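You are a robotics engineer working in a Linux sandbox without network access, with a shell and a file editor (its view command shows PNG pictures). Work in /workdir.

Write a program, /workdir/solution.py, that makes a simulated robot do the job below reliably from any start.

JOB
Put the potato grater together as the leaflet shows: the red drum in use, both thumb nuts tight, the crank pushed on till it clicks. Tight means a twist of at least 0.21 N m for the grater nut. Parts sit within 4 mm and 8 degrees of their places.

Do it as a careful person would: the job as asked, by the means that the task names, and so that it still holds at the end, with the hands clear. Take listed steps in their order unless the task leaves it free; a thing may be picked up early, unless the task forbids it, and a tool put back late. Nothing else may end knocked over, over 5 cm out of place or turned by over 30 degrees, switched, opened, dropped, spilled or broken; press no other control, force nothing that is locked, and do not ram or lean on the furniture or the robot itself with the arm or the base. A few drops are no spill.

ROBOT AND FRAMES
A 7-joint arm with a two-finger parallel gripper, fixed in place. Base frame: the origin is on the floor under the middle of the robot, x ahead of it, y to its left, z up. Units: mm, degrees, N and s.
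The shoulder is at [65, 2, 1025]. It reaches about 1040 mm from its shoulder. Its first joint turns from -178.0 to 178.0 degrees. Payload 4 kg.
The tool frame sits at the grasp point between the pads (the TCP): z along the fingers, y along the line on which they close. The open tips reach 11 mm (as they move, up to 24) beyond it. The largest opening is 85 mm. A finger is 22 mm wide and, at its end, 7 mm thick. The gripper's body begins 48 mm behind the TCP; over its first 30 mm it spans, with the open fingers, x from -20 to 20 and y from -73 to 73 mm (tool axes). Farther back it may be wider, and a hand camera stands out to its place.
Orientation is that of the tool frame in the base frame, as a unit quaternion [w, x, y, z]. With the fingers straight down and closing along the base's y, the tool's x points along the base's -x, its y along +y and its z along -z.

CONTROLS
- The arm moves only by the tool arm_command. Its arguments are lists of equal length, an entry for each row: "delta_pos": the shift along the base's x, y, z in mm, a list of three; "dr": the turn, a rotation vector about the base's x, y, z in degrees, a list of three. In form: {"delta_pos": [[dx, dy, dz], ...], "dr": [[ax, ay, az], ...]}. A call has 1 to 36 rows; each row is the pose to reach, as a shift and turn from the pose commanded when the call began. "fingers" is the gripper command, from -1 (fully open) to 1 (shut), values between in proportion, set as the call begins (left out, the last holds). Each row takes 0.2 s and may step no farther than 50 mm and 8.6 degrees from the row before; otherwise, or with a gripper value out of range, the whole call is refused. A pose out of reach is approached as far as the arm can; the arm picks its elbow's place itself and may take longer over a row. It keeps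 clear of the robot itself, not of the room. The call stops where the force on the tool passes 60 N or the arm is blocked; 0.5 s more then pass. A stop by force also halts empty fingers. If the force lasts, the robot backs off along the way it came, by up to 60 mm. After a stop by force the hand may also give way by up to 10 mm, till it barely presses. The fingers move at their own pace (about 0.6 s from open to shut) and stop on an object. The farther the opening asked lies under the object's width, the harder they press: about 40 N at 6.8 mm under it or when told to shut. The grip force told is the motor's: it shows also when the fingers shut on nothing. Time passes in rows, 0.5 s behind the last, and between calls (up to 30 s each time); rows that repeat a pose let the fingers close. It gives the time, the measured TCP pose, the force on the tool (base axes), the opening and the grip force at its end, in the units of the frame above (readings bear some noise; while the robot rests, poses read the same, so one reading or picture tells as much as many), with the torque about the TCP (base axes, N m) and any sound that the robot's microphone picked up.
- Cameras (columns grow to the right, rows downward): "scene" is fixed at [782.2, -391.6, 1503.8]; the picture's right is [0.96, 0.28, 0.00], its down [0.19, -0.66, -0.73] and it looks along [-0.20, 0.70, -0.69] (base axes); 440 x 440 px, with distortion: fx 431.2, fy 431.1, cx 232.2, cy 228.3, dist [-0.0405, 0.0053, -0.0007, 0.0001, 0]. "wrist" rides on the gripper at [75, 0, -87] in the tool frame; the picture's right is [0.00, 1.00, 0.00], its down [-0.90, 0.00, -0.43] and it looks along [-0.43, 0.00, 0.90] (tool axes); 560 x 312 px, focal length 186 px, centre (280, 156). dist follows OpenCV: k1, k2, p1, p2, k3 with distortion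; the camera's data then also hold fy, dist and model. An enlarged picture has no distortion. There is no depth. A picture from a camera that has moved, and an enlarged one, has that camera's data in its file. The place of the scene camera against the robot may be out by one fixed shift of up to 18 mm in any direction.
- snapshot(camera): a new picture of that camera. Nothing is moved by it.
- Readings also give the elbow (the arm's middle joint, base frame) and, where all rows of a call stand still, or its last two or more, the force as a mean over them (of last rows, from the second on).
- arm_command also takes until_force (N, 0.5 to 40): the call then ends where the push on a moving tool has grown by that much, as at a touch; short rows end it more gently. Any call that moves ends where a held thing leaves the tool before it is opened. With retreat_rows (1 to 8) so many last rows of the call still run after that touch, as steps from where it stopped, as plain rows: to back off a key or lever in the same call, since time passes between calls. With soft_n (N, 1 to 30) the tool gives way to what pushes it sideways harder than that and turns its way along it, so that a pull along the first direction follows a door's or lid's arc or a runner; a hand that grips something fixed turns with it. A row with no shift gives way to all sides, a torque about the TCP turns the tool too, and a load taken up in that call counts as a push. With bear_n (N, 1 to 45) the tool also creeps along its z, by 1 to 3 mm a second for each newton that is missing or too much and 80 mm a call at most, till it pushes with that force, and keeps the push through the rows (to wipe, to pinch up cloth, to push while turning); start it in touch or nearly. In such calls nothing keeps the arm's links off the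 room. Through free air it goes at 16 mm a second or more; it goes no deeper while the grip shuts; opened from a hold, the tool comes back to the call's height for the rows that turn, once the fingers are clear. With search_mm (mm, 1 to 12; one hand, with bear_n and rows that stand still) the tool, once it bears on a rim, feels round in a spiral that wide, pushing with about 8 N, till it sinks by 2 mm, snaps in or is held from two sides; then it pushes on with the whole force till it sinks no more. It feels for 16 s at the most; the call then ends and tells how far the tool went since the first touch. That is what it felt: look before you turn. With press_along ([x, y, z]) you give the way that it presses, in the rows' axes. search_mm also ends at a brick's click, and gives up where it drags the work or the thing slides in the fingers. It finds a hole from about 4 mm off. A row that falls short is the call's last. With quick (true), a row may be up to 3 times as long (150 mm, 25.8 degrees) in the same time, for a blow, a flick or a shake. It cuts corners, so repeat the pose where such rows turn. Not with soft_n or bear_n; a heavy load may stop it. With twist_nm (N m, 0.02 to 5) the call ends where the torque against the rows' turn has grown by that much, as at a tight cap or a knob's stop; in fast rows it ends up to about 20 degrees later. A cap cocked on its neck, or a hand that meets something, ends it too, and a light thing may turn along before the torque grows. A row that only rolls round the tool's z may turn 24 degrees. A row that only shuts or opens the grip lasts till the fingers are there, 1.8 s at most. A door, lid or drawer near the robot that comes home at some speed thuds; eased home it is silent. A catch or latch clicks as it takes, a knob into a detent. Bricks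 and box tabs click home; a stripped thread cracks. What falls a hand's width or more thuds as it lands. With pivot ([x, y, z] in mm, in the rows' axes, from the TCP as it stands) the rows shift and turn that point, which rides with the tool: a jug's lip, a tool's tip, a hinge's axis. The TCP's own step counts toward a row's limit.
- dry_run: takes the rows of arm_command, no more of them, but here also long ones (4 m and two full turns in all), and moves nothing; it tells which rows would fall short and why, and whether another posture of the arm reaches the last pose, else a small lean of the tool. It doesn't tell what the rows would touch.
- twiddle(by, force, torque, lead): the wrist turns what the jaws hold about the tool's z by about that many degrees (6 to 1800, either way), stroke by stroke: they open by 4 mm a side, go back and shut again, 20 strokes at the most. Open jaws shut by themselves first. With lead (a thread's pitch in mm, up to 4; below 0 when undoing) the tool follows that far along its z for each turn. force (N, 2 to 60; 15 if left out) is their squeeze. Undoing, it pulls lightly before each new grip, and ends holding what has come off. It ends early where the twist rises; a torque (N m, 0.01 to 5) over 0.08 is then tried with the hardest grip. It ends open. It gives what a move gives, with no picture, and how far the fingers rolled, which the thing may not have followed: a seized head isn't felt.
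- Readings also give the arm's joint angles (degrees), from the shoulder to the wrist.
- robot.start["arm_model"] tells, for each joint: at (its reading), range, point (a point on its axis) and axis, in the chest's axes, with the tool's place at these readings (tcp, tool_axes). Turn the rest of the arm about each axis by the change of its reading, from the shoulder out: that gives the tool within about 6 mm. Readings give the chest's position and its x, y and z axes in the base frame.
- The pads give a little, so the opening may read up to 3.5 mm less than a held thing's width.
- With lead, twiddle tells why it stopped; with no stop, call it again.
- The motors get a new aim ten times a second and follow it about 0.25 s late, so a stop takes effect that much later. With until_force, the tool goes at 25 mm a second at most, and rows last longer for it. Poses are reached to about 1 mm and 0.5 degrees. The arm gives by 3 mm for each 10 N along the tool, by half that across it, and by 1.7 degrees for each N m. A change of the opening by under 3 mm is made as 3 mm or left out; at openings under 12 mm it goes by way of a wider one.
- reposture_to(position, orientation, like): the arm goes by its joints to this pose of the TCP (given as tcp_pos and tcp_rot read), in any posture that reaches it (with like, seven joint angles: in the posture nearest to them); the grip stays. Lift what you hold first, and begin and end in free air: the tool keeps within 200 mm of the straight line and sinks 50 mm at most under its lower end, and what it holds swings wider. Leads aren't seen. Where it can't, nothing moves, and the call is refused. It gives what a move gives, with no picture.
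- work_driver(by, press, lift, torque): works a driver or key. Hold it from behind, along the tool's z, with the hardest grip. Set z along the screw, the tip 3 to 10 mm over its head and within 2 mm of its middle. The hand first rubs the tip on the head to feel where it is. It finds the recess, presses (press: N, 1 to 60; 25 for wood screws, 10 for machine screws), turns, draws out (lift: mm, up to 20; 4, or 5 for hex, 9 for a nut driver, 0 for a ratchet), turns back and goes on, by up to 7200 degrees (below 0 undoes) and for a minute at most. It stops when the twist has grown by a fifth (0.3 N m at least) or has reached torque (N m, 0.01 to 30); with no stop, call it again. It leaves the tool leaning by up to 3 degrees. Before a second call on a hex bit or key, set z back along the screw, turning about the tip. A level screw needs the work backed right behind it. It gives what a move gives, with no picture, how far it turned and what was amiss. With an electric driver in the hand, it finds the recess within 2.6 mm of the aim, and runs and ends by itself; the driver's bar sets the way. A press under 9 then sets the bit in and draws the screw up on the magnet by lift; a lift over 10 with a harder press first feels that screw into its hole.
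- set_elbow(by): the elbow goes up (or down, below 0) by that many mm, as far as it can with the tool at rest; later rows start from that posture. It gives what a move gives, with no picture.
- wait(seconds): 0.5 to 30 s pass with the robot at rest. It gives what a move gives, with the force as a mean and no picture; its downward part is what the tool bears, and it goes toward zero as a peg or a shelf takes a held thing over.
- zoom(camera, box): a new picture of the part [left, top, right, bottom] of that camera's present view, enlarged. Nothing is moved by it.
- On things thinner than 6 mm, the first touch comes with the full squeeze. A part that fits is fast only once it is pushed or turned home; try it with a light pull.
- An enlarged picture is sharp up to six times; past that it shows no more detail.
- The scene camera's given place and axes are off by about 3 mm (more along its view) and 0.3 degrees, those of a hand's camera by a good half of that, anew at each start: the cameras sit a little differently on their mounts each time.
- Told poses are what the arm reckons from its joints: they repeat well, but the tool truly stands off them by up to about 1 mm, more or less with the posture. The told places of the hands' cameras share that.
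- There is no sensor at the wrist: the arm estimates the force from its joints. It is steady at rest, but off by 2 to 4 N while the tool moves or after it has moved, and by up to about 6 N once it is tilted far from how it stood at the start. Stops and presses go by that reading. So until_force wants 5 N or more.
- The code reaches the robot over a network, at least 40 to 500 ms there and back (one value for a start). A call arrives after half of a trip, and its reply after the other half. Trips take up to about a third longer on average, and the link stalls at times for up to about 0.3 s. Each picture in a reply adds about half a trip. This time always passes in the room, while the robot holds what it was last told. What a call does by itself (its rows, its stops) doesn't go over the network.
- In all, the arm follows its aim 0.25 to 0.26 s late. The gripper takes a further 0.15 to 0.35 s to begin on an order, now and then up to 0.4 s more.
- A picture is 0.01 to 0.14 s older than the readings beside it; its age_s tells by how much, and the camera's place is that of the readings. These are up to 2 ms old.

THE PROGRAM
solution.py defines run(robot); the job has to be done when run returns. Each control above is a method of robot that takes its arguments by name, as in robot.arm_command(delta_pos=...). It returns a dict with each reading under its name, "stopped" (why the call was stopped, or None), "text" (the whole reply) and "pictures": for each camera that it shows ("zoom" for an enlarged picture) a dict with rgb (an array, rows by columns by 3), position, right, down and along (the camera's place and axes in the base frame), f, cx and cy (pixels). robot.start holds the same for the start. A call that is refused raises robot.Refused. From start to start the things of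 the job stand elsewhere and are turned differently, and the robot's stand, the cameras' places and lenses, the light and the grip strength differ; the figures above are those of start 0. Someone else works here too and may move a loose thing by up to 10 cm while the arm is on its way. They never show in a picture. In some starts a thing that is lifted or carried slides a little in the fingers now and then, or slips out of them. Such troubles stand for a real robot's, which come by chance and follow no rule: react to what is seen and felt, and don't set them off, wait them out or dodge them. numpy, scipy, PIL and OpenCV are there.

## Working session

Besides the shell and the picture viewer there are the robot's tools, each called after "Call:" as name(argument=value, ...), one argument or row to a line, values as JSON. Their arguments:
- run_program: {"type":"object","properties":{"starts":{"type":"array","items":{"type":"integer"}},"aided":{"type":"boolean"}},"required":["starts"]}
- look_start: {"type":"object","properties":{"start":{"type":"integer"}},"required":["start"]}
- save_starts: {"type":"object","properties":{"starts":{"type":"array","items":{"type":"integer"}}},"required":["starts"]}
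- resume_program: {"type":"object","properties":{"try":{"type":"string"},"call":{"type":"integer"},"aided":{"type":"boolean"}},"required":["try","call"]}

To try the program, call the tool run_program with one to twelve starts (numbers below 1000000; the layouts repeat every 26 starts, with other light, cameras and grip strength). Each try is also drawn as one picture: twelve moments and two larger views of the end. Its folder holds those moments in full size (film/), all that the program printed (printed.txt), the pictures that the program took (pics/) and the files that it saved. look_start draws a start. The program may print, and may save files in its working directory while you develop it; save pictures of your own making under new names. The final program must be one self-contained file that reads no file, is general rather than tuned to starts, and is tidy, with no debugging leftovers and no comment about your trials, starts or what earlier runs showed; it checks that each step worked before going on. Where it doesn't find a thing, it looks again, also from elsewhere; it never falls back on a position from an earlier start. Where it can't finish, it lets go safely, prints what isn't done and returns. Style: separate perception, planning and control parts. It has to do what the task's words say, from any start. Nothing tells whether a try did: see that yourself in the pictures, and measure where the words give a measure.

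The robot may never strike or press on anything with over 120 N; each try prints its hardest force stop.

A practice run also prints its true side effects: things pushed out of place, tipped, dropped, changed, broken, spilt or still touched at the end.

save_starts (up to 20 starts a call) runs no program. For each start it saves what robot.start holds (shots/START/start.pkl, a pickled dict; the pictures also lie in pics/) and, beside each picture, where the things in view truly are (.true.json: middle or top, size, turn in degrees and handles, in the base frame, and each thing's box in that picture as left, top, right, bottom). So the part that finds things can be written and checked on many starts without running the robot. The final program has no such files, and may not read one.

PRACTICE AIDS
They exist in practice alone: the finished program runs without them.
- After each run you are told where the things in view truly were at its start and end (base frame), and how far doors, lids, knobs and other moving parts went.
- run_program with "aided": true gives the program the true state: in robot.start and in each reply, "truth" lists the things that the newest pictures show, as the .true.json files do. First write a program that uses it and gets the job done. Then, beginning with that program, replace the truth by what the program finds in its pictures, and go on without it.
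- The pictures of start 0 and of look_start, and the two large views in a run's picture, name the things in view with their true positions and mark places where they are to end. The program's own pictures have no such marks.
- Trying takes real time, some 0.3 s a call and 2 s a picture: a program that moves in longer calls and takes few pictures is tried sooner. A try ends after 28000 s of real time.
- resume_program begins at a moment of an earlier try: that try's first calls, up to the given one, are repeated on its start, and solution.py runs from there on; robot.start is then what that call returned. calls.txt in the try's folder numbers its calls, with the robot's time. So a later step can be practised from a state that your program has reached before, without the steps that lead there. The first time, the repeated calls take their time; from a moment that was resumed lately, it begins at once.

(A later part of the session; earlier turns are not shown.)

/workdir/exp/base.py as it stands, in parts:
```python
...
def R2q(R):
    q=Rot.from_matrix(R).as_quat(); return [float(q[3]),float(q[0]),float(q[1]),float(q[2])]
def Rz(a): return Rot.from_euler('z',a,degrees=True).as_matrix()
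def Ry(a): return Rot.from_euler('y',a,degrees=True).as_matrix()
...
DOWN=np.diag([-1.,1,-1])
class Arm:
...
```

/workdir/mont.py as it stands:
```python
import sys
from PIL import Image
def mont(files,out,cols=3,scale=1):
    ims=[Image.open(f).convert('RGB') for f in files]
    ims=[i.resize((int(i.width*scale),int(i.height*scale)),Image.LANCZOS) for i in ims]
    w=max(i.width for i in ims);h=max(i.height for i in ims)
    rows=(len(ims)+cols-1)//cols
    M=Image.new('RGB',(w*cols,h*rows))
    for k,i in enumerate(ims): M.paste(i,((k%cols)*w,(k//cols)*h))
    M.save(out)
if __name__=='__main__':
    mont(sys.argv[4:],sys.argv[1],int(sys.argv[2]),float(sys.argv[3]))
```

```bash
cd /workdir; d=$(ls -d runs/* | tail -1); cat $d/printed.txt; ls $d/pics; cat $d/calls.txt | cut -c1-200; which gcc g++ cc
```

```text
move [ 254.  -424.1 1045.5] err [-0.2  0.1  0.2] ang 0.0 None [-65.3, 21.9, 0.4, 79.1, -0.1, 78.9, -114.3] F [-2.3, 1.3, -1.9] w 85.2 [] 0.8 t 1.1
time_s: 1.1
tcp_pos: [253.8, -424.0, 1045.7]
tcp_rot: [0.0, 0.0, 1.0, 0.0]
contact_force: [-2.3, 1.3, -1.9]
torque: [0.08, -0.4, 0.2]
width: 85.2
finger_force: 0.1
joint angles: [-65.3, 21.9, 0.4, 79.1, -0.1, 78.9, -114.3]
elbow: [121.0, -145.0, 1414.8]
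joints allow a turn about the tool's z of: [70.0, -340.0]
chest position: [-0.0, 0.0, 1024.8]
chest axes: [[1.0, 0.0, 0.0], [0.0, 1.0, 0.0], [0.0, 0.0, 1.0]]
dict_keys(['stopped', 'text', 'time_s', 'tcp_pos', 'tcp_rot', 'contact_force', 'torque', 'width', 'finger_force', 'joint angles', 'elbow', "joints allow a turn about the tool's z of", 'chest position', 'chest axes', 'truth', 'pictures'])
{'stopped': None, 'text': 'would fall short: row 2 (row 2: joint 6 at its end (1 is at the shoulder); short by 755.0 mm and 0.0 degrees; no clear posture reaches the last pose from here)', 'would fall short': 'row 2 (row 2: joint 6 at its end (1 is at the shoulder); short by 755.0 mm and 0.0 degrees; no clear posture reaches the last pose from here)', 'truth': [{'name': 'grater base', 'centre': [385.0, -168.0, 807.0], 'size': [220.0, 164.0, 135.0], 'yaw': 108.0, 'tilt': 0, 'foot_top_z': [740.0, 875.0]}, {'name': 'side plate', 'centre': [352.0, 94.0, 794.0], 'size': [8.0, 56.0, 89.0], 'yaw': -80.0, 'tilt': 0, 'foot_top_z': [750.0, 839.0]}, {'name': 'bearing block', 'centre': [312.0, -570.0, 762.0], 'size': [18.0, 24.0, 25.0], 'yaw': -46.0, 'tilt': 0, 'foot_top_z': [750.0, 775.0]}, {'name': 'fine drum', 'centre': [588.0, 143.0, 818.0], 'size': [56.0, 56.0, 136.0], 'yaw': 89.0, 'tilt': 0, 'foot_top_z': [750.0, 886.0]}, {'name': 'side plate', 'centre': [362.0, 35.0, 794.0], 'size': [8.0, 56.0, 89.0], 'yaw': -80.0, 'tilt': 0, 'foot_top_z': [750.0, 839.0]}, {'name': 'bearing block', 'centre': [459.0, -486.0, 762.0], 'size': [18.0, 24.0, 25.0], 'yaw': -115.0, 'tilt': 0, 'foot_top_z': [750.0, 775.0]}, {'name': 'medium drum', 'centre': [557.0, 53.0, 818.0], 'size': [56.0, 56.0, 136.0], 'yaw': -58.0, 'tilt': 0, 'foot_top_z': [750.0, 886.0]}, {'name': 'catch dish', 'centre': [345.0, 190.0, 765.0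], 'size': [70.0, 100.0, 30.0], 'yaw': -80.0, 'tilt': 0, 'foot_top_z': [750.0, 780.0]}, {'name': 'coarse drum', 'centre': [328.0, -430.0, 778.0], 'size': [56.0, 56.0, 136.0], 'yaw': 180.0, 'tilt': 90, 'foot_top_z': [749.0, 807.0]}, {'name': 'feed chute', 'centre': [571.0, -514.0, 774.0], 'size': [112.0, 160.0, 48.0], 'yaw': 162.0, 'tilt': 0, 'foot_top_z': [750.0, 798.0]}, {'name': 'potato pusher', 'centre': [465.0, 186.0, 788.0], 'size': [60.0, 48.0, 76.0], 'yaw': -96.0, 'tilt': 0, 'foot_top_z': [750.0, 826.0]}, {'name': 'drum brush', 'centre': [482.0, 107.0, 810.0], 'size': [22.0, 22.0, 121.0], 'yaw': -80.0, 'tilt': 0, 'foot_top_z': [750.0, 871.0]}, {'name': 'grater nut', 'centre': [374.0, -590.0, 752.0], 'size': [28.0, 28.0, 18.0], 'yaw': 9.0, 'tilt': 46, 'foot_top_z': [734.0, 771.0]}, {'name': 'grater nut', 'centre': [458.0, -591.0, 751.0], 'size': [28.0, 28.0, 18.0], 'yaw': 172.0, 'tilt': 17, 'foot_top_z': [738.0, 764.0]}, {'name': 'grater crank', 'centre': [431.0, -429.0, 761.0], 'size': [74.0, 23.0, 58.0], 'yaw': 0.0, 'tilt': 90, 'foot_top_z': [750.0, 773.0]}, {'name': 'parts board', 'centre': [455.0, -460.0, 747.0], 'size': [240.0, 330.0, 15.0], 'yaw': -90.0, 'tilt': 0, 'foot_top_z': [740.0, 755.0]}], 'pictures': {}}
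move [ 413.3 -168.  1006.4] err [ 0.1  0.1 -0.3] ang 0.12 None [-22.0, 30.8, -4.7, 77.9, 9.8, 95.3, -163.6] F [-0.8, 2.1, -2.2] w 85.2 [] 1.7 t 3.9
2.00 times; it has an f, cx and cy of its own 0.5510971546173096 (312, 560, 3)
move [ 351.5 -226.1  997.9] err [ 0.2 -0.  -0.5] ang 0.3 None [-53.5, 12.4, -18.6, 102.6, 4.2, 65.7, -86.6] F [-1.0, 1.0, -0.9] w 85.2 [] 2.0 t 7.1
2.00 times; it has an f, cx and cy of its own 0.7724111080169678 (312, 560, 3)
move [ 351.5 -109.9  997.9] err [0.3 0.4 0. ] ang 0.25 None [49.7, 31.6, 104.3, 113.5, -31.2, 77.5, -175.5] F [-2.1, -0.5, 0.0] w 85.2 [] 3.7 t 12.9
2.00 times; it has an f, cx and cy of its own 0.8462231159210205 (312, 560, 3)
move [ 270.8 -205.1 1007.4] err [-0.1  0.1 -0.5] ang 0.21 None [61.9, 5.9, 125.6, 118.1, -16.6, 64.9, -91.2] F [-1.7, 0.4, 0.7] w 85.2 [] 2.1 t 16.3
2.00 times; it has an f, cx and cy of its own 0.6192700862884521 (312, 560, 3)
1.95 times; it has an f, cx and cy of its own (312, 560, 3)
7.80 times; it has an f, cx and cy of its own (312, 560, 3)
taken dict_keys(['stopped', 'text', 'taken', 'truth', 'pictures'])
time_s: 19.2
tcp_pos: [270.8, -205.0, 1007.0]
tcp_rot: [0.088, -0.155, 0.984, 0.015]
contact_force: [-1.7, 0.4, 0.7]
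mean force: [-1.75, 0.4, 0.72]
torque: [0.24, -0.12, 0.06]
width: 85.2
finger_force: 0.0
joint angles: [61.9, 6.0, 125.5, 118.1, -16.5, 64.9, -91.4]
elbow: [97.1, 36.0, 1443.2]
chest position: [-0.0, 0.0, 1024.8]
chest axes: [[1.0, 0.0, 0.0], [0.0, 1.0, 0.0], [0.0, 0.0, 1.0]] dict_keys(['stopped', 'text', 'time_s', 'tcp_pos', 'tcp_rot', 'contact_force', 'mean force', 'torque', 'width', 'finger_force', 'joint angles', 'elbow', 'chest position', 'chest axes', 'truth', 'pictures'])
000_scene.json
000_scene.png
000_wrist.json
000_wrist.png
004_zoom.json
004_zoom.png
007_zoom.json
007_zoom.png
010_zoom.json
010_zoom.png
012_zoom.json
012_zoom.png
013_zoom.json
013_zoom.png
014_zoom.json
014_zoom.png
015_wrist.json
015_wrist.png
1 1.1 s arm_command
2 1.4 s dry_run
3 3.9 s arm_command
4 4.2 s zoom
5 7.1 s arm_command
6 7.4 s zoom
7 12.9 s arm_command
8 13.2 s zoom
9 16.3 s arm_command
10 16.6 s zoom
11 17.0 s zoom
12 17.4 s zoom
13 17.8 s snapshot
14 19.2 s waitwhich: no gcc in (/usr/local/sbin:/usr/local/bin:/usr/sbin:/usr/bin:/sbin:/bin)
which: no g++ in (/usr/local/sbin:/usr/local/bin:/usr/sbin:/usr/bin:/sbin:/bin)
which: no cc in (/usr/local/sbin:/usr/local/bin:/usr/sbin:/usr/bin:/sbin:/bin)
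```

```bash
cd /workdir; d=runs/003_start1; python3 mont.py tmp/a.png 3 1.1 $d/pics/0{04,07,10,12,14}_zoom.png $d/pics/015_wrist.png; cat $d/pics/004_zoom.json $d/pics/013_zoom.json $d/pics/015_wrist.json
```

```text
{"position": [381.8, -167.6, 1117.2], "right": [-0.0013, 1.0, 0.0], "down": [0.9999, 0.0013, 0.0101], "along": [0.0101, 0.0001, -0.9999], "f": 373.0, "cx": 280.0, "cy": 156.0, "age_s": 0.096}{"position": [185.7, -232.8, 1080.2], "right": [-0.3084, 0.9513, 0.0026], "down": [0.7736, 0.2492, 0.5827], "along": [0.5537, 0.1816, -0.8127], "f": 363.7, "cx": 280.0, "cy": 156.0, "age_s": 0.086}{"position": [185.7, -232.7, 1080.2], "right": [-0.3083, 0.9513, 0.0026], "down": [0.7736, 0.249, 0.5826], "along": [0.5536, 0.1816, -0.8127], "f": 186.5, "cx": 280.0, "cy": 156.0, "age_s": 0.094}
```

View /workdir/tmp/a.png

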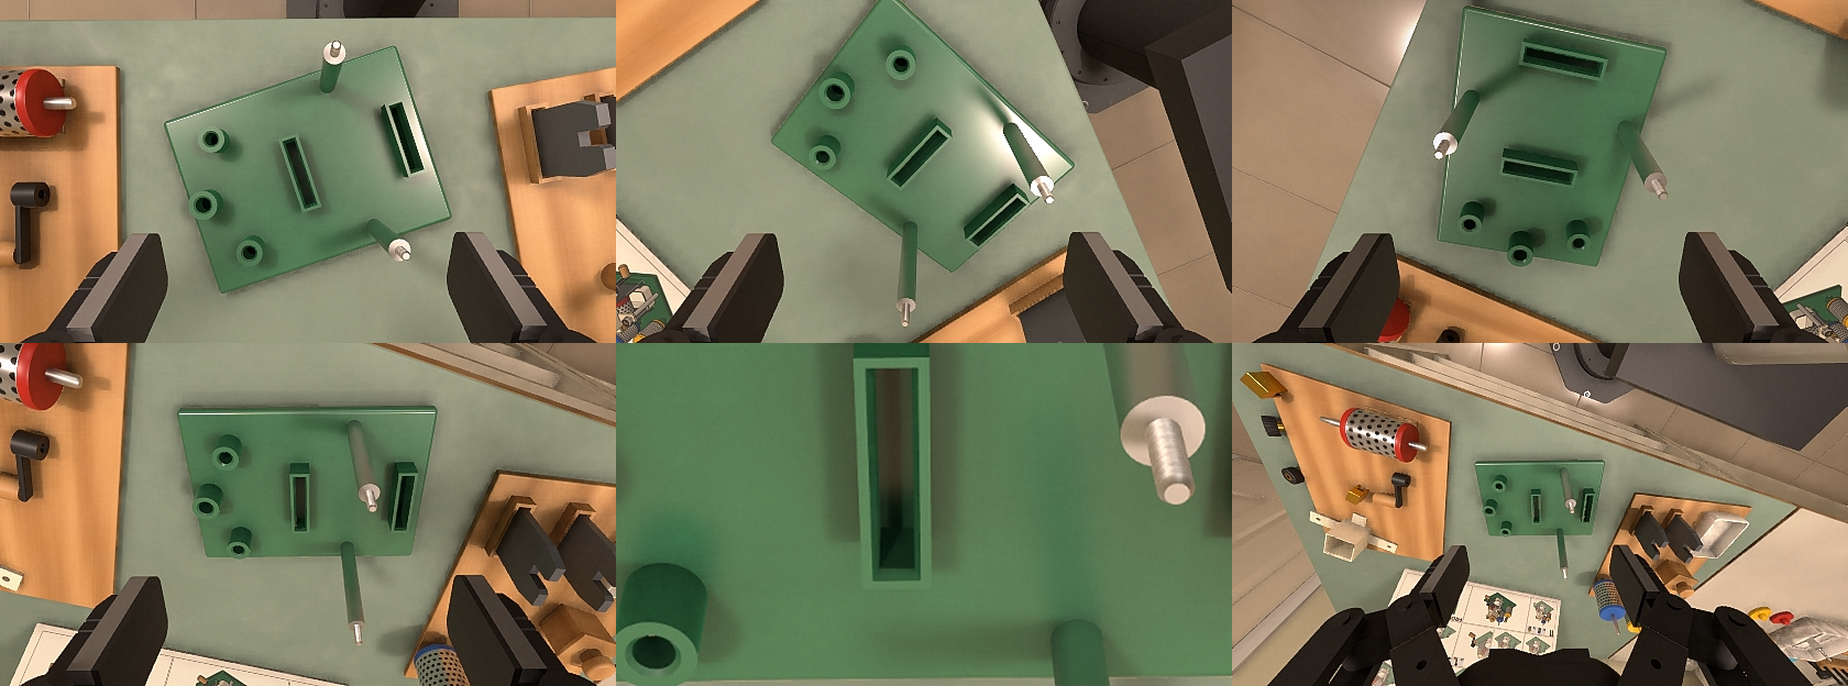

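View /workdir/runs/003_start1/film.png

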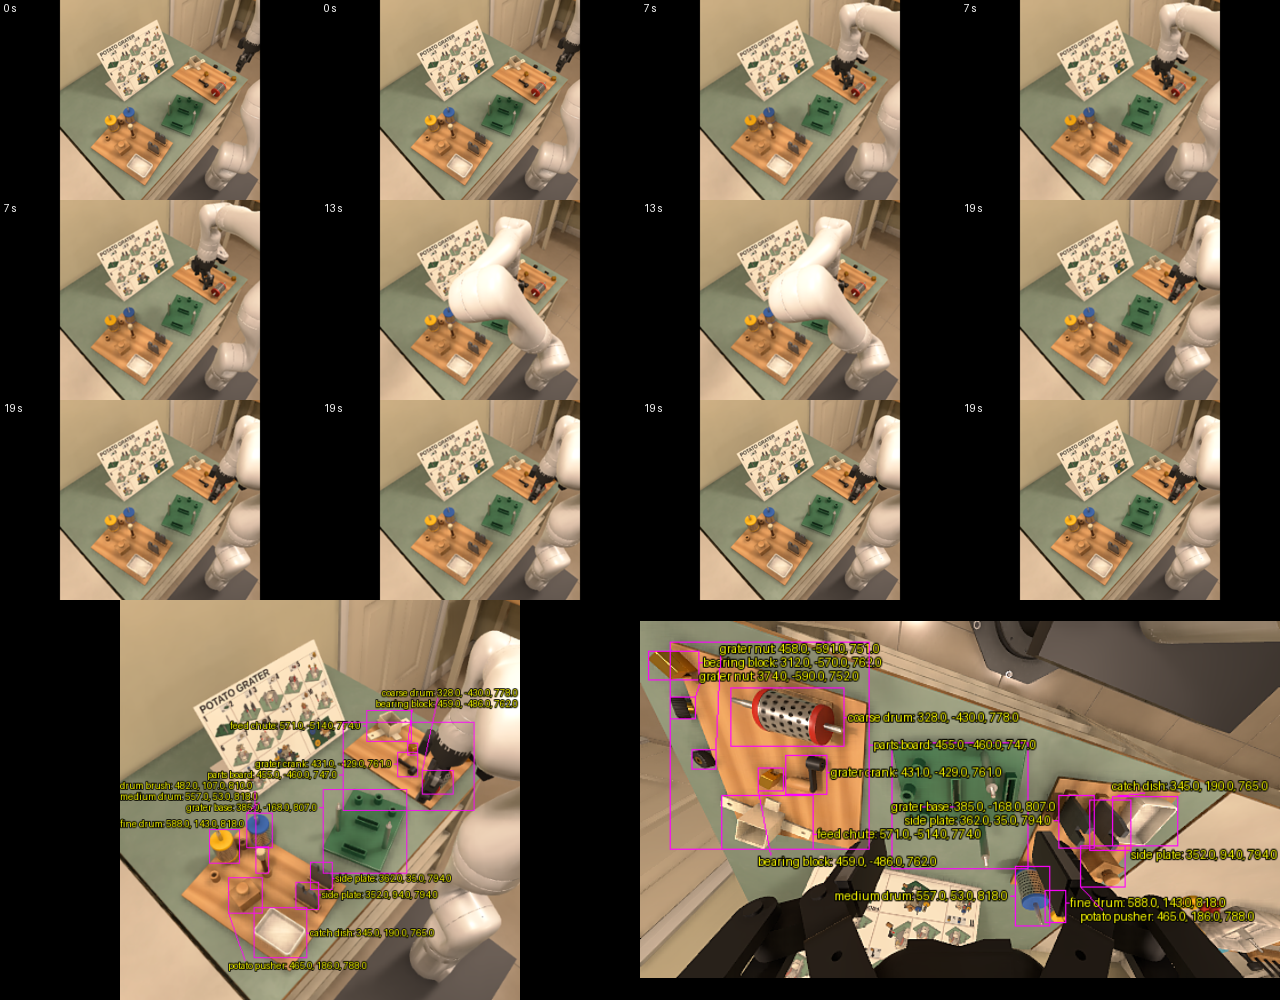

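```bash
cd /workdir; cat >> exp/base.py <<'EOF'
class Kin:
    def __init__(s,start):
        m=start['arm_model']; c=np.array(start['chest position'])
        s.q0=np.radians(m['at']); s.lim=np.radians(m['range']); s.pt=np.array(m['point'])+c; s.ax=np.array(m['axis']); s.ax/=np.linalg.norm(s.ax,axis=1)[:,None]
        s.p0=np.array(m['tcp'])+c; s.R0=Rot.from_matrix(np.array(m['tool_axes']).T).as_matrix()
    def fk(s,q):
        R=np.eye(3);t=np.zeros(3);P=[];A=[]
        for i in range(7):
            P.append(R@s.pt[i]+t);A.append(R@s.ax[i])
            Ri=Rot.from_rotvec(s.ax[i]*(q[i]-s.q0[i])).as_matrix()
            t=t+R@(s.pt[i]-Ri@s.pt[i]);R=R@Ri
        return R@s.p0+t,R@s.R0,np.array(P),np.array(A)
    def ik(s,p,R,q):
        q=q.copy();W=np.array([1,1,.3,1,1,1,1.])
        for it in range(60):
            pp,RR,P,A=s.fk(q)
            e=np.r_[(p-pp)/300,Rot.from_matrix(R@RR.T).as_rotvec()]
            if np.linalg.norm(e)<1e-4: return q
            J=np.vstack([np.cross(A,pp-P).T/300,A.T])*W
            dq=W*(J.T@np.linalg.solve(J@J.T+1e-3*np.eye(6),e))
            q=np.clip(q+dq*min(1,.5/np.abs(dq).max()),s.lim[:,0]+.05,s.lim[:,1]-.05)
        return None
    def best(s,p,R):
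        az=np.arctan2(p[1],p[0]-60);out=[]
        for q7 in (-2,0,2):
            for q5 in (0,):
                q=s.ik(p,R,np.array([az,.4,0,1.5,q5,1.2,q7]))
                if q is not None: out.append((abs(q[2])+.3*abs(q[4])+.1*abs(q[6]),q))
        return min(out,key=lambda a:a[0])[1] if out else None
def lookpose(target,dist,yaw,tilt=0):
    R=Rz(yaw)@Ry(-tilt)@DOWN
    al=R@np.array([-0.4305,0,0.9026]); cam=np.array(target)-al*dist
    return cam-R@np.array([75,0,-87.]),R
def repost(a,K,p,R):
    q=K.best(p,R)
    if q is None: print('no ik',p); return False
    t=time.time()
    try: r=a.r.reposture_to(position=[float(x) for x in p],orientation=R2q(R),like=np.degrees(q).tolist())
    except a.r.Refused as e: print('refused',e); return False
    a.p=np.array(p);a.R=R;a.last=r
    print('rep',np.round(p),np.degrees(q).round(),r['joint angles'],(np.array(r['tcp_pos'])-p).round(1),r['stopped'],round(time.time()-t,1),r['time_s'])
    return True
def zoomat(robot,z,c=(280,156),cam='wrist'):
    w,h=(280/z,156/z) if cam=='wrist' else (220/z,220/z)
    return robot.zoom(camera=cam,box=[c[0]-w,c[1]-h,c[0]+w,c[1]+h])
EOF
cat exp/base.py > solution.py; cat >> solution.py <<'EOF'
def run(robot):
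    a=Arm(robot);K=Kin(robot.start)
    T={}
    for t in robot.start['truth']: T.setdefault(t['name'],[]).append(t)
    data=[]
    def shot(name,tg,dist,yaw,tilt,zs):
        p,R=lookpose(tg,dist,yaw,tilt)
        if not repost(a,K,p,R): return
        robot.wait(seconds=0.5)
        for z in zs:
            r=zoomat(robot,z); data.append((name,r['pictures']['zoom'],a.last['tcp_pos'],a.last['tcp_rot']))
    b=np.array(T['grater base'][0]['centre'])-[0,0,30]
    for yaw,tilt,d in ((180,-25,310),(108,5,360),(18,5,360),(-72,5,360),(198,-10,330)): shot('base',b,d,yaw,tilt,[2.2])
    for nm,z,views in (('side plate',4,((100,10),(10,15),(-35,-10))),('catch dish',4,((100,0),(10,-25),(-100,0))),('potato pusher',5,((-96,15),(-6,15),(-50,-20))),('drum brush',3.5,((-90,20),(0,20))),('fine drum',3,((-90,25),(-30,20),(-60,-20))),('medium drum',3,((90,25),)),
        ('coarse drum',4,((0,-25),(90,15),(-90,15),(10,20))),('grater crank',6,((0,-25),(-90,20),(90,20),(0,20))),('feed chute',3.5,((72,-25),(72,15),(-18,15))),('bearing block',7,((-46,-25),(-46,20),(44,20))),('grater nut',7,((90,-25),(90,20),(0,20)))):
        t=T[nm][0]
        for yaw,tilt in views: shot(nm,np.array(t['centre']),330 if t['centre'][1]>0 else 280,yaw,tilt,[z])
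    pickle.dump(data,open('data.pkl','wb'))
EOF
```

```text
(no output)
```

Call:
run_program(
  starts=[1],
  aided=true,
)

```text
start 1: the program ran to its end; ended at 267 s after 96 calls; force stops 0; side effects: none; picture: runs/004_start1/film.png
truly, at the start (base frame, mm): grater base middle [385.0, -168.0, 807.0], turned 108.0 degrees; side plate middle [352.0, 94.0, 794.0], turned -80.0 degrees; bearing block middle [312.0, -570.0, 762.0], turned -46.0 degrees; fine drum middle [588.0, 143.0, 818.0], turned 89.0 degrees; side plate middle [362.0, 35.0, 794.0], turned -80.0 degrees; bearing block middle [459.0, -486.0, 762.0], turned -115.0 degrees; medium drum middle [557.0, 53.0, 818.0], turned -58.0 degrees; catch dish middle [345.0, 190.0, 765.0], turned -80.0 degrees; coarse drum middle [328.0, -430.0, 778.0], turned 180.0 degrees; feed chute middle [571.0, -514.0, 774.0], turned 162.0 degrees; potato pusher middle [465.0, 186.0, 788.0], turned -96.0 degrees; drum brush middle [482.0, 107.0, 810.0], turned -80.0 degrees; grater nut middle [374.0, -590.0, 752.0], turned 9.0 degrees; grater nut middle [458.0, -591.0, 751.0], turned 172.0 degrees; grater crank middle [431.0, -429.0, 761.0], turned 0.0 degrees; parts board middle [455.0, -460.0, 747.0], turned -90.0 degrees
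truly, at the end (base frame, mm): grater base middle [385.0, -168.0, 807.0], turned 108.0 degrees; side plate middle [352.0, 94.0, 794.0], turned -80.0 degrees; bearing block middle [312.0, -570.0, 762.0], turned -46.0 degrees; fine drum middle [588.0, 143.0, 818.0], turned 89.0 degrees; side plate middle [362.0, 35.0, 794.0], turned -80.0 degrees; bearing block middle [459.0, -486.0, 762.0], turned -115.0 degrees; medium drum middle [557.0, 53.0, 818.0], turned -58.0 degrees; catch dish middle [345.0, 190.0, 765.0], turned -80.0 degrees; coarse drum middle [328.0, -430.0, 778.0], turned 180.0 degrees; feed chute middle [571.0, -514.0, 774.0], turned 162.0 degrees; potato pusher middle [465.0, 186.0, 788.0], turned -96.0 degrees; drum brush middle [482.0, 107.0, 810.0], turned -80.0 degrees; grater nut middle [374.0, -590.0, 752.0], turned 9.0 degrees; grater nut middle [458.0, -591.0, 751.0], turned 172.0 degrees; grater crank middle [431.0, -429.0, 761.0], turned 0.0 degrees; parts board middle [455.0, -460.0, 747.0], turned -90.0 degrees
-0.3  0.2  0.2] None 3.8 138.7
rep [588. 293. 981.] [ 38.  60.  -1.  26.  21. 110.  55.] [38.8, 59.4, 1.2, 26.4, 19.4, 109.0, 55.9] [ 0.1 -0.5 -0.3] None 3.8 145.9
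rep [471. 211. 993.] [ 40.  18.   1.  98.  22.  58. 100.] [38.8, 18.3, -0.8, 98.1, 22.6, 58.3, 99.4] [-0.1 -0.1  0.1] None 2.7 151.8
rep [ 593.  135. 1039.] [  4.  40.   0.  52. -18.  96. 115.] [4.1, 40.5, 0.0, 52.3, -18.0, 96.0, 115.6] [-0.  -0.3 -0.6] None 2.3 156.4
rep [557. -97. 981.] [-26.  36.  -2.  73. -22.  82. -61.] [-25.6, 36.4, -1.3, 72.7, -22.3, 82.4, -60.1] [ 0.1 -0.1 -0.2] None 6.2 167.9
rep [ 357. -430.  947.] [ -45.   46.    1.   60.   17.   92. -137.] [-43.2, 46.5, 4.8, 59.6, 14.5, 91.7, -134.9] [-0.2 -0.2 -0.2] None 3.1 174.3
rep [ 328. -517.  926.] [-66.  55.   1.  43.  -7.  96. -24.] [-65.3, 54.6, 1.5, 43.3, -7.0, 95.9, -23.7] [-0.1  0.1 -0.2] None 4.9 182.6
rep [ 328. -343.  926.] [-45.  18.  -0. 111.  16.  41. 123.] [-46.1, 18.3, -1.9, 111.1, 17.2, 41.2, 122.3] [0.  0.4 0.2] None 5.5 192.6
rep [ 230. -447.  918.] [-83.  30.  -2.  94. -23.  58. -76.] [-81.6, 30.2, 0.8, 94.6, -24.2, 58.4, -74.1] [-0.   0.2 -0.1] None 8.0 205.1
rep [ 460. -429.  930.] [ -39.   61.    1.   32.   15.  106. -139.] [-38.5, 61.1, 2.2, 31.9, 14.4, 106.1, -138.6] [0.1 0.4 0.2] None 3.1 211.0
rep [ 431. -330.  901.] [-31.  28.   1. 103.  25.  41. 103.] [-31.7, 27.7, -0.6, 103.1, 26.6, 41.6, 102.0] [ 0.4 -0.1 -0.3] None 8.2 225.8
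no ik [ 431.         -528.47591626  901.15778133]
rep [ 332. -429.  901.] [-70.  31.  -1.  98. -25.  47. -95.] [-67.8, 30.3, 1.7, 98.3, -27.1, 47.2, -92.8] [-0.   0.5 -0.2] None 7.3 238.3
rep [ 580. -487.  943.] [-33.  57.  -1.  38.  25.  79. -79.] [-32.7, 57.6, 1.2, 37.1, 23.4, 79.5, -77.8] [-0.1 -0.3 -0.8] None 2.6 243.6
no ik [ 544.15203962 -596.62952566  922.29433603]
rep [ 488. -487.  922.] [ -52.   43.    1.   68.  -11.   57. -140.] [-50.6, 42.8, 4.4, 68.0, -13.9, 57.5, -138.0] [-0.1 -0.1  0.4] None 2.7 249.4
no ik [ 331.98283629 -590.69283273  931.44661257]
rep [ 243. -498.  902.] [ -75.   28.    0.  103.  -18.   33. -137.] [-73.5, 27.9, 3.2, 102.5, -20.9, 33.9, -134.3] [-0.2  0.  -0.1] None 1.9 253.6
no ik [ 240.44301426 -639.10177789  902.15778133]
rep [ 374. -561.  921.] [-52.  38.   3.  81.  19.  42. -48.] [-52.7, 37.9, 2.3, 81.7, 19.6, 41.3, -48.4] [ 0.3  0.2 -0.2] None 3.7 260.6
no ik [ 374.         -689.47591626  892.15778133]
rep [ 275. -590.  892.] [-80.  48.  -1.  66. -21.  64. -92.] [-79.4, 47.7, 0.7, 65.7, -22.5, 64.7, -91.0] [-0.1 -0.1  0.1] None 2.4 265.4
```

```bash
cd /workdir; d=$(ls -d runs/* | tail -1); cat $d/printed.txt | cut -c1-200; ls $d
```

```text
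rep [ 356. -168.  976.] [-46.  -2.  -0. 129. -29.  39.  66.] [-50.7, -1.9, -4.5, 128.8, -29.5, 39.1, 66.9] [-0.2 -0.3  0.1] None 6.6 9.9
rep [ 416. -263. 1007.] [-38.  23.   1.  85.  -3.  76. -32.] [-35.8, 23.1, 3.7, 84.8, -4.0, 76.2, -31.7] [ 1.   0.4 -0.6] None 4.1 17.5
rep [ 290. -199. 1007.] [ -46.    1.    0.  114.   -5.   63. -114.] [-37.4, 0.5, 8.5, 114.1, -5.1, 63.3, -113.8] [ 0.2 -0.1 -0.5] None 3.4 24.2
rep [ 354.  -73. 1007.] [-10.   0.  -0. 114.   5.  63. 115.] [-18.0, 0.8, -8.3, 113.7, 5.0, 63.3, 115.4] [ 0.5 -0.1 -0.2] None 8.3 38.4
rep [ 413. -159.  996.] [-32.   9.  -1. 107.  -9.  57.  52.] [-30.2, 9.2, 0.2, 107.2, -8.8, 57.2, 52.8] [ 0.  -0.2 -0.2] None 2.8 44.2
rep [370.  -7. 990.] [-12.   7.  -1. 112. -10.  66. -65.] [-8.5, 6.3, 2.4, 111.7, -10.3, 65.8, -64.4] [0.2 0.1 0.4] None 4.6 52.7
rep [234.  73. 980.] [ 31. -24.  -0. 139.   7.  52. 155.] [33.4, -24.8, 1.5, 138.7, 7.6, 52.2, 154.2] [-0.3 -0.1  0.5] None 7.6 66.3
rep [ 328.  111. 1013.] [ 14.   5.  -0. 109.  -8.  73. 134.] [16.1, 4.7, 2.0, 108.9, -7.9, 73.3, 133.5] [-0.2 -0.5  0.1] None 1.7 70.3
rep [357. 124. 976.] [  22.    7.   -0.  113.    0.   60. -103.] [24.0, 6.6, 1.4, 113.4, 0.0, 59.9, -102.8] [-0.2  0.1  0.2] None 8.7 84.8
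rep [373. 195. 984.] [ 25.  29.  -2.  85.  -6.  90. 165.] [22.1, 29.5, -6.3, 84.6, -4.7, 90.0, 162.8] [-0.4  0.4 -0.1] None 9.5 100.8
rep [357. 256. 976.] [ 40.  16.  -1. 102.   0.  63.  39.] [39.0, 15.7, -1.8, 101.7, 0.3, 62.7, 39.4] [ 0.5  0.2 -0.1] None 4.6 109.7
rep [477. 305. 974.] [41. 40. -1. 64. 11. 87. 40.] [41.3, 39.7, -1.4, 64.3, 10.9, 87.4, 40.2] [ 0.  -0.  -0.2] None 1.9 114.0
rep [346. 198. 974.] [ 44.   4.  -1. 119.  16.  48. 120.] [37.6, 4.2, -7.7, 118.8, 16.5, 48.7, 118.6] [0.3 0.2 0.2] None 3.3 120.7
rep [ 471.  179. 1009.] [ 11.  27.  -0.  82. -18.  82. 123.] [10.0, 27.2, -2.0, 81.4, -16.8, 81.7, 121.7] [ 0.4 -0.4  0.1] None 1.9 125.0
rep [482. 242. 985.] [39. 36. -1. 71. 16. 87. 47.] [38.6, 35.9, -1.5, 70.8, 16.3, 86.7, 47.3] [ 0.5  0.1 -0.4] None 3.1 131.4
rep [347. 107. 985.] [ 29.  -8.  -1. 130.  15.  42. 140.] [27.4, -7.6, -2.3, 129.3, 14.0, 41.9, 141.4] [-0.3  0.2  0.2] None 3.8 138.7
rep [588. 293. 981.] [ 38.  60.  -1.  26.  21. 110.  55.] [38.8, 59.4, 1.2, 26.4, 19.4, 109.0, 55.9] [ 0.1 -0.5 -0.3] None 3.8 145.9
rep [471. 211. 993.] [ 40.  18.   1.  98.  22.  58. 100.] [38.8, 18.3, -0.8, 98.1, 22.6, 58.3, 99.4] [-0.1 -0.1  0.1] None 2.7 151.8
rep [ 593.  135. 1039.] [  4.  40.   0.  52. -18.  96. 115.] [4.1, 40.5, 0.0, 52.3, -18.0, 96.0, 115.6] [-0.  -0.3 -0.6] None 2.3 156.4
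rep [557. -97. 981.] [-26.  36.  -2.  73. -22.  82. -61.] [-25.6, 36.4, -1.3, 72.7, -22.3, 82.4, -60.1] [ 0.1 -0.1 -0.2] None 6.2 167.9
rep [ 357. -430.  947.] [ -45.   46.    1.   60.   17.   92. -137.] [-43.2, 46.5, 4.8, 59.6, 14.5, 91.7, -134.9] [-0.2 -0.2 -0.2] None 3.1 174.3
rep [ 328. -517.  926.] [-66.  55.   1.  43.  -7.  96. -24.] [-65.3, 54.6, 1.5, 43.3, -7.0, 95.9, -23.7] [-0.1  0.1 -0.2] None 4.9 182.6
rep [ 328. -343.  926.] [-45.  18.  -0. 111.  16.  41. 123.] [-46.1, 18.3, -1.9, 111.1, 17.2, 41.2, 122.3] [0.  0.4 0.2] None 5.5 192.6
rep [ 230. -447.  918.] [-83.  30.  -2.  94. -23.  58. -76.] [-81.6, 30.2, 0.8, 94.6, -24.2, 58.4, -74.1] [-0.   0.2 -0.1] None 8.0 205.1
rep [ 460. -429.  930.] [ -39.   61.    1.   32.   15.  106. -139.] [-38.5, 61.1, 2.2, 31.9, 14.4, 106.1, -138.6] [0.1 0.4 0.2] None 3.1 211.0
rep [ 431. -330.  901.] [-31.  28.   1. 103.  25.  41. 103.] [-31.7, 27.7, -0.6, 103.1, 26.6, 41.6, 102.0] [ 0.4 -0.1 -0.3] None 8.2 225.8
no ik [ 431.         -528.47591626  901.15778133]
rep [ 332. -429.  901.] [-70.  31.  -1.  98. -25.  47. -95.] [-67.8, 30.3, 1.7, 98.3, -27.1, 47.2, -92.8] [-0.   0.5 -0.2] None 7.3 238.3
rep [ 580. -487.  943.] [-33.  57.  -1.  38.  25.  79. -79.] [-32.7, 57.6, 1.2, 37.1, 23.4, 79.5, -77.8] [-0.1 -0.3 -0.8] None 2.6 243.6
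no ik [ 544.15203962 -596.62952566  922.29433603]
rep [ 488. -487.  922.] [ -52.   43.    1.   68.  -11.   57. -140.] [-50.6, 42.8, 4.4, 68.0, -13.9, 57.5, -138.0] [-0.1 -0.1  0.4] None 2.7 249.4
no ik [ 331.98283629 -590.69283273  931.44661257]
rep [ 243. -498.  902.] [ -75.   28.    0.  103.  -18.   33. -137.] [-73.5, 27.9, 3.2, 102.5, -20.9, 33.9, -134.3] [-0.2  0.  -0.1] None 1.9 253.6
no ik [ 240.44301426 -639.10177789  902.15778133]
rep [ 374. -561.  921.] [-52.  38.   3.  81.  19.  42. -48.] [-52.7, 37.9, 2.3, 81.7, 19.6, 41.3, -48.4] [ 0.3  0.2 -0.2] None 3.7 260.6
no ik [ 374.         -689.47591626  892.15778133]
rep [ 275. -590.  892.] [-80.  48.  -1.  66. -21.  64. -92.] [-79.4, 47.7, 0.7, 65.7, -22.5, 64.7, -91.0] [-0.1 -0.1  0.1] None 2.4 265.4
calls.txt
data.pkl
film
film.png
pics
printed.txt
solution.py
```

```bash
cd /workdir; cp runs/004_start1/data.pkl tmp/data1.pkl; python3 - <<'EOF'
import pickle,numpy as np
from PIL import Image,ImageDraw
D=pickle.load(open('tmp/data1.pkl','rb'))
def M(idx,out):
    m=Image.new('RGB',(560*3,312*((len(idx)+2)//3)))
    for k,i in enumerate(idx):
        im=Image.fromarray(D[i][1]['rgb']);ImageDraw.Draw(im).text((4,4),f'{i} {D[i][0]}',fill=(255,255,0));m.paste(im,((k%3)*560,(k//3)*312))
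    m.save(out)
print(len(D))
M(range(5,20),'tmp/a.png');M(range(20,len(D)),'tmp/b.png')
EOF
```

```text
32
```

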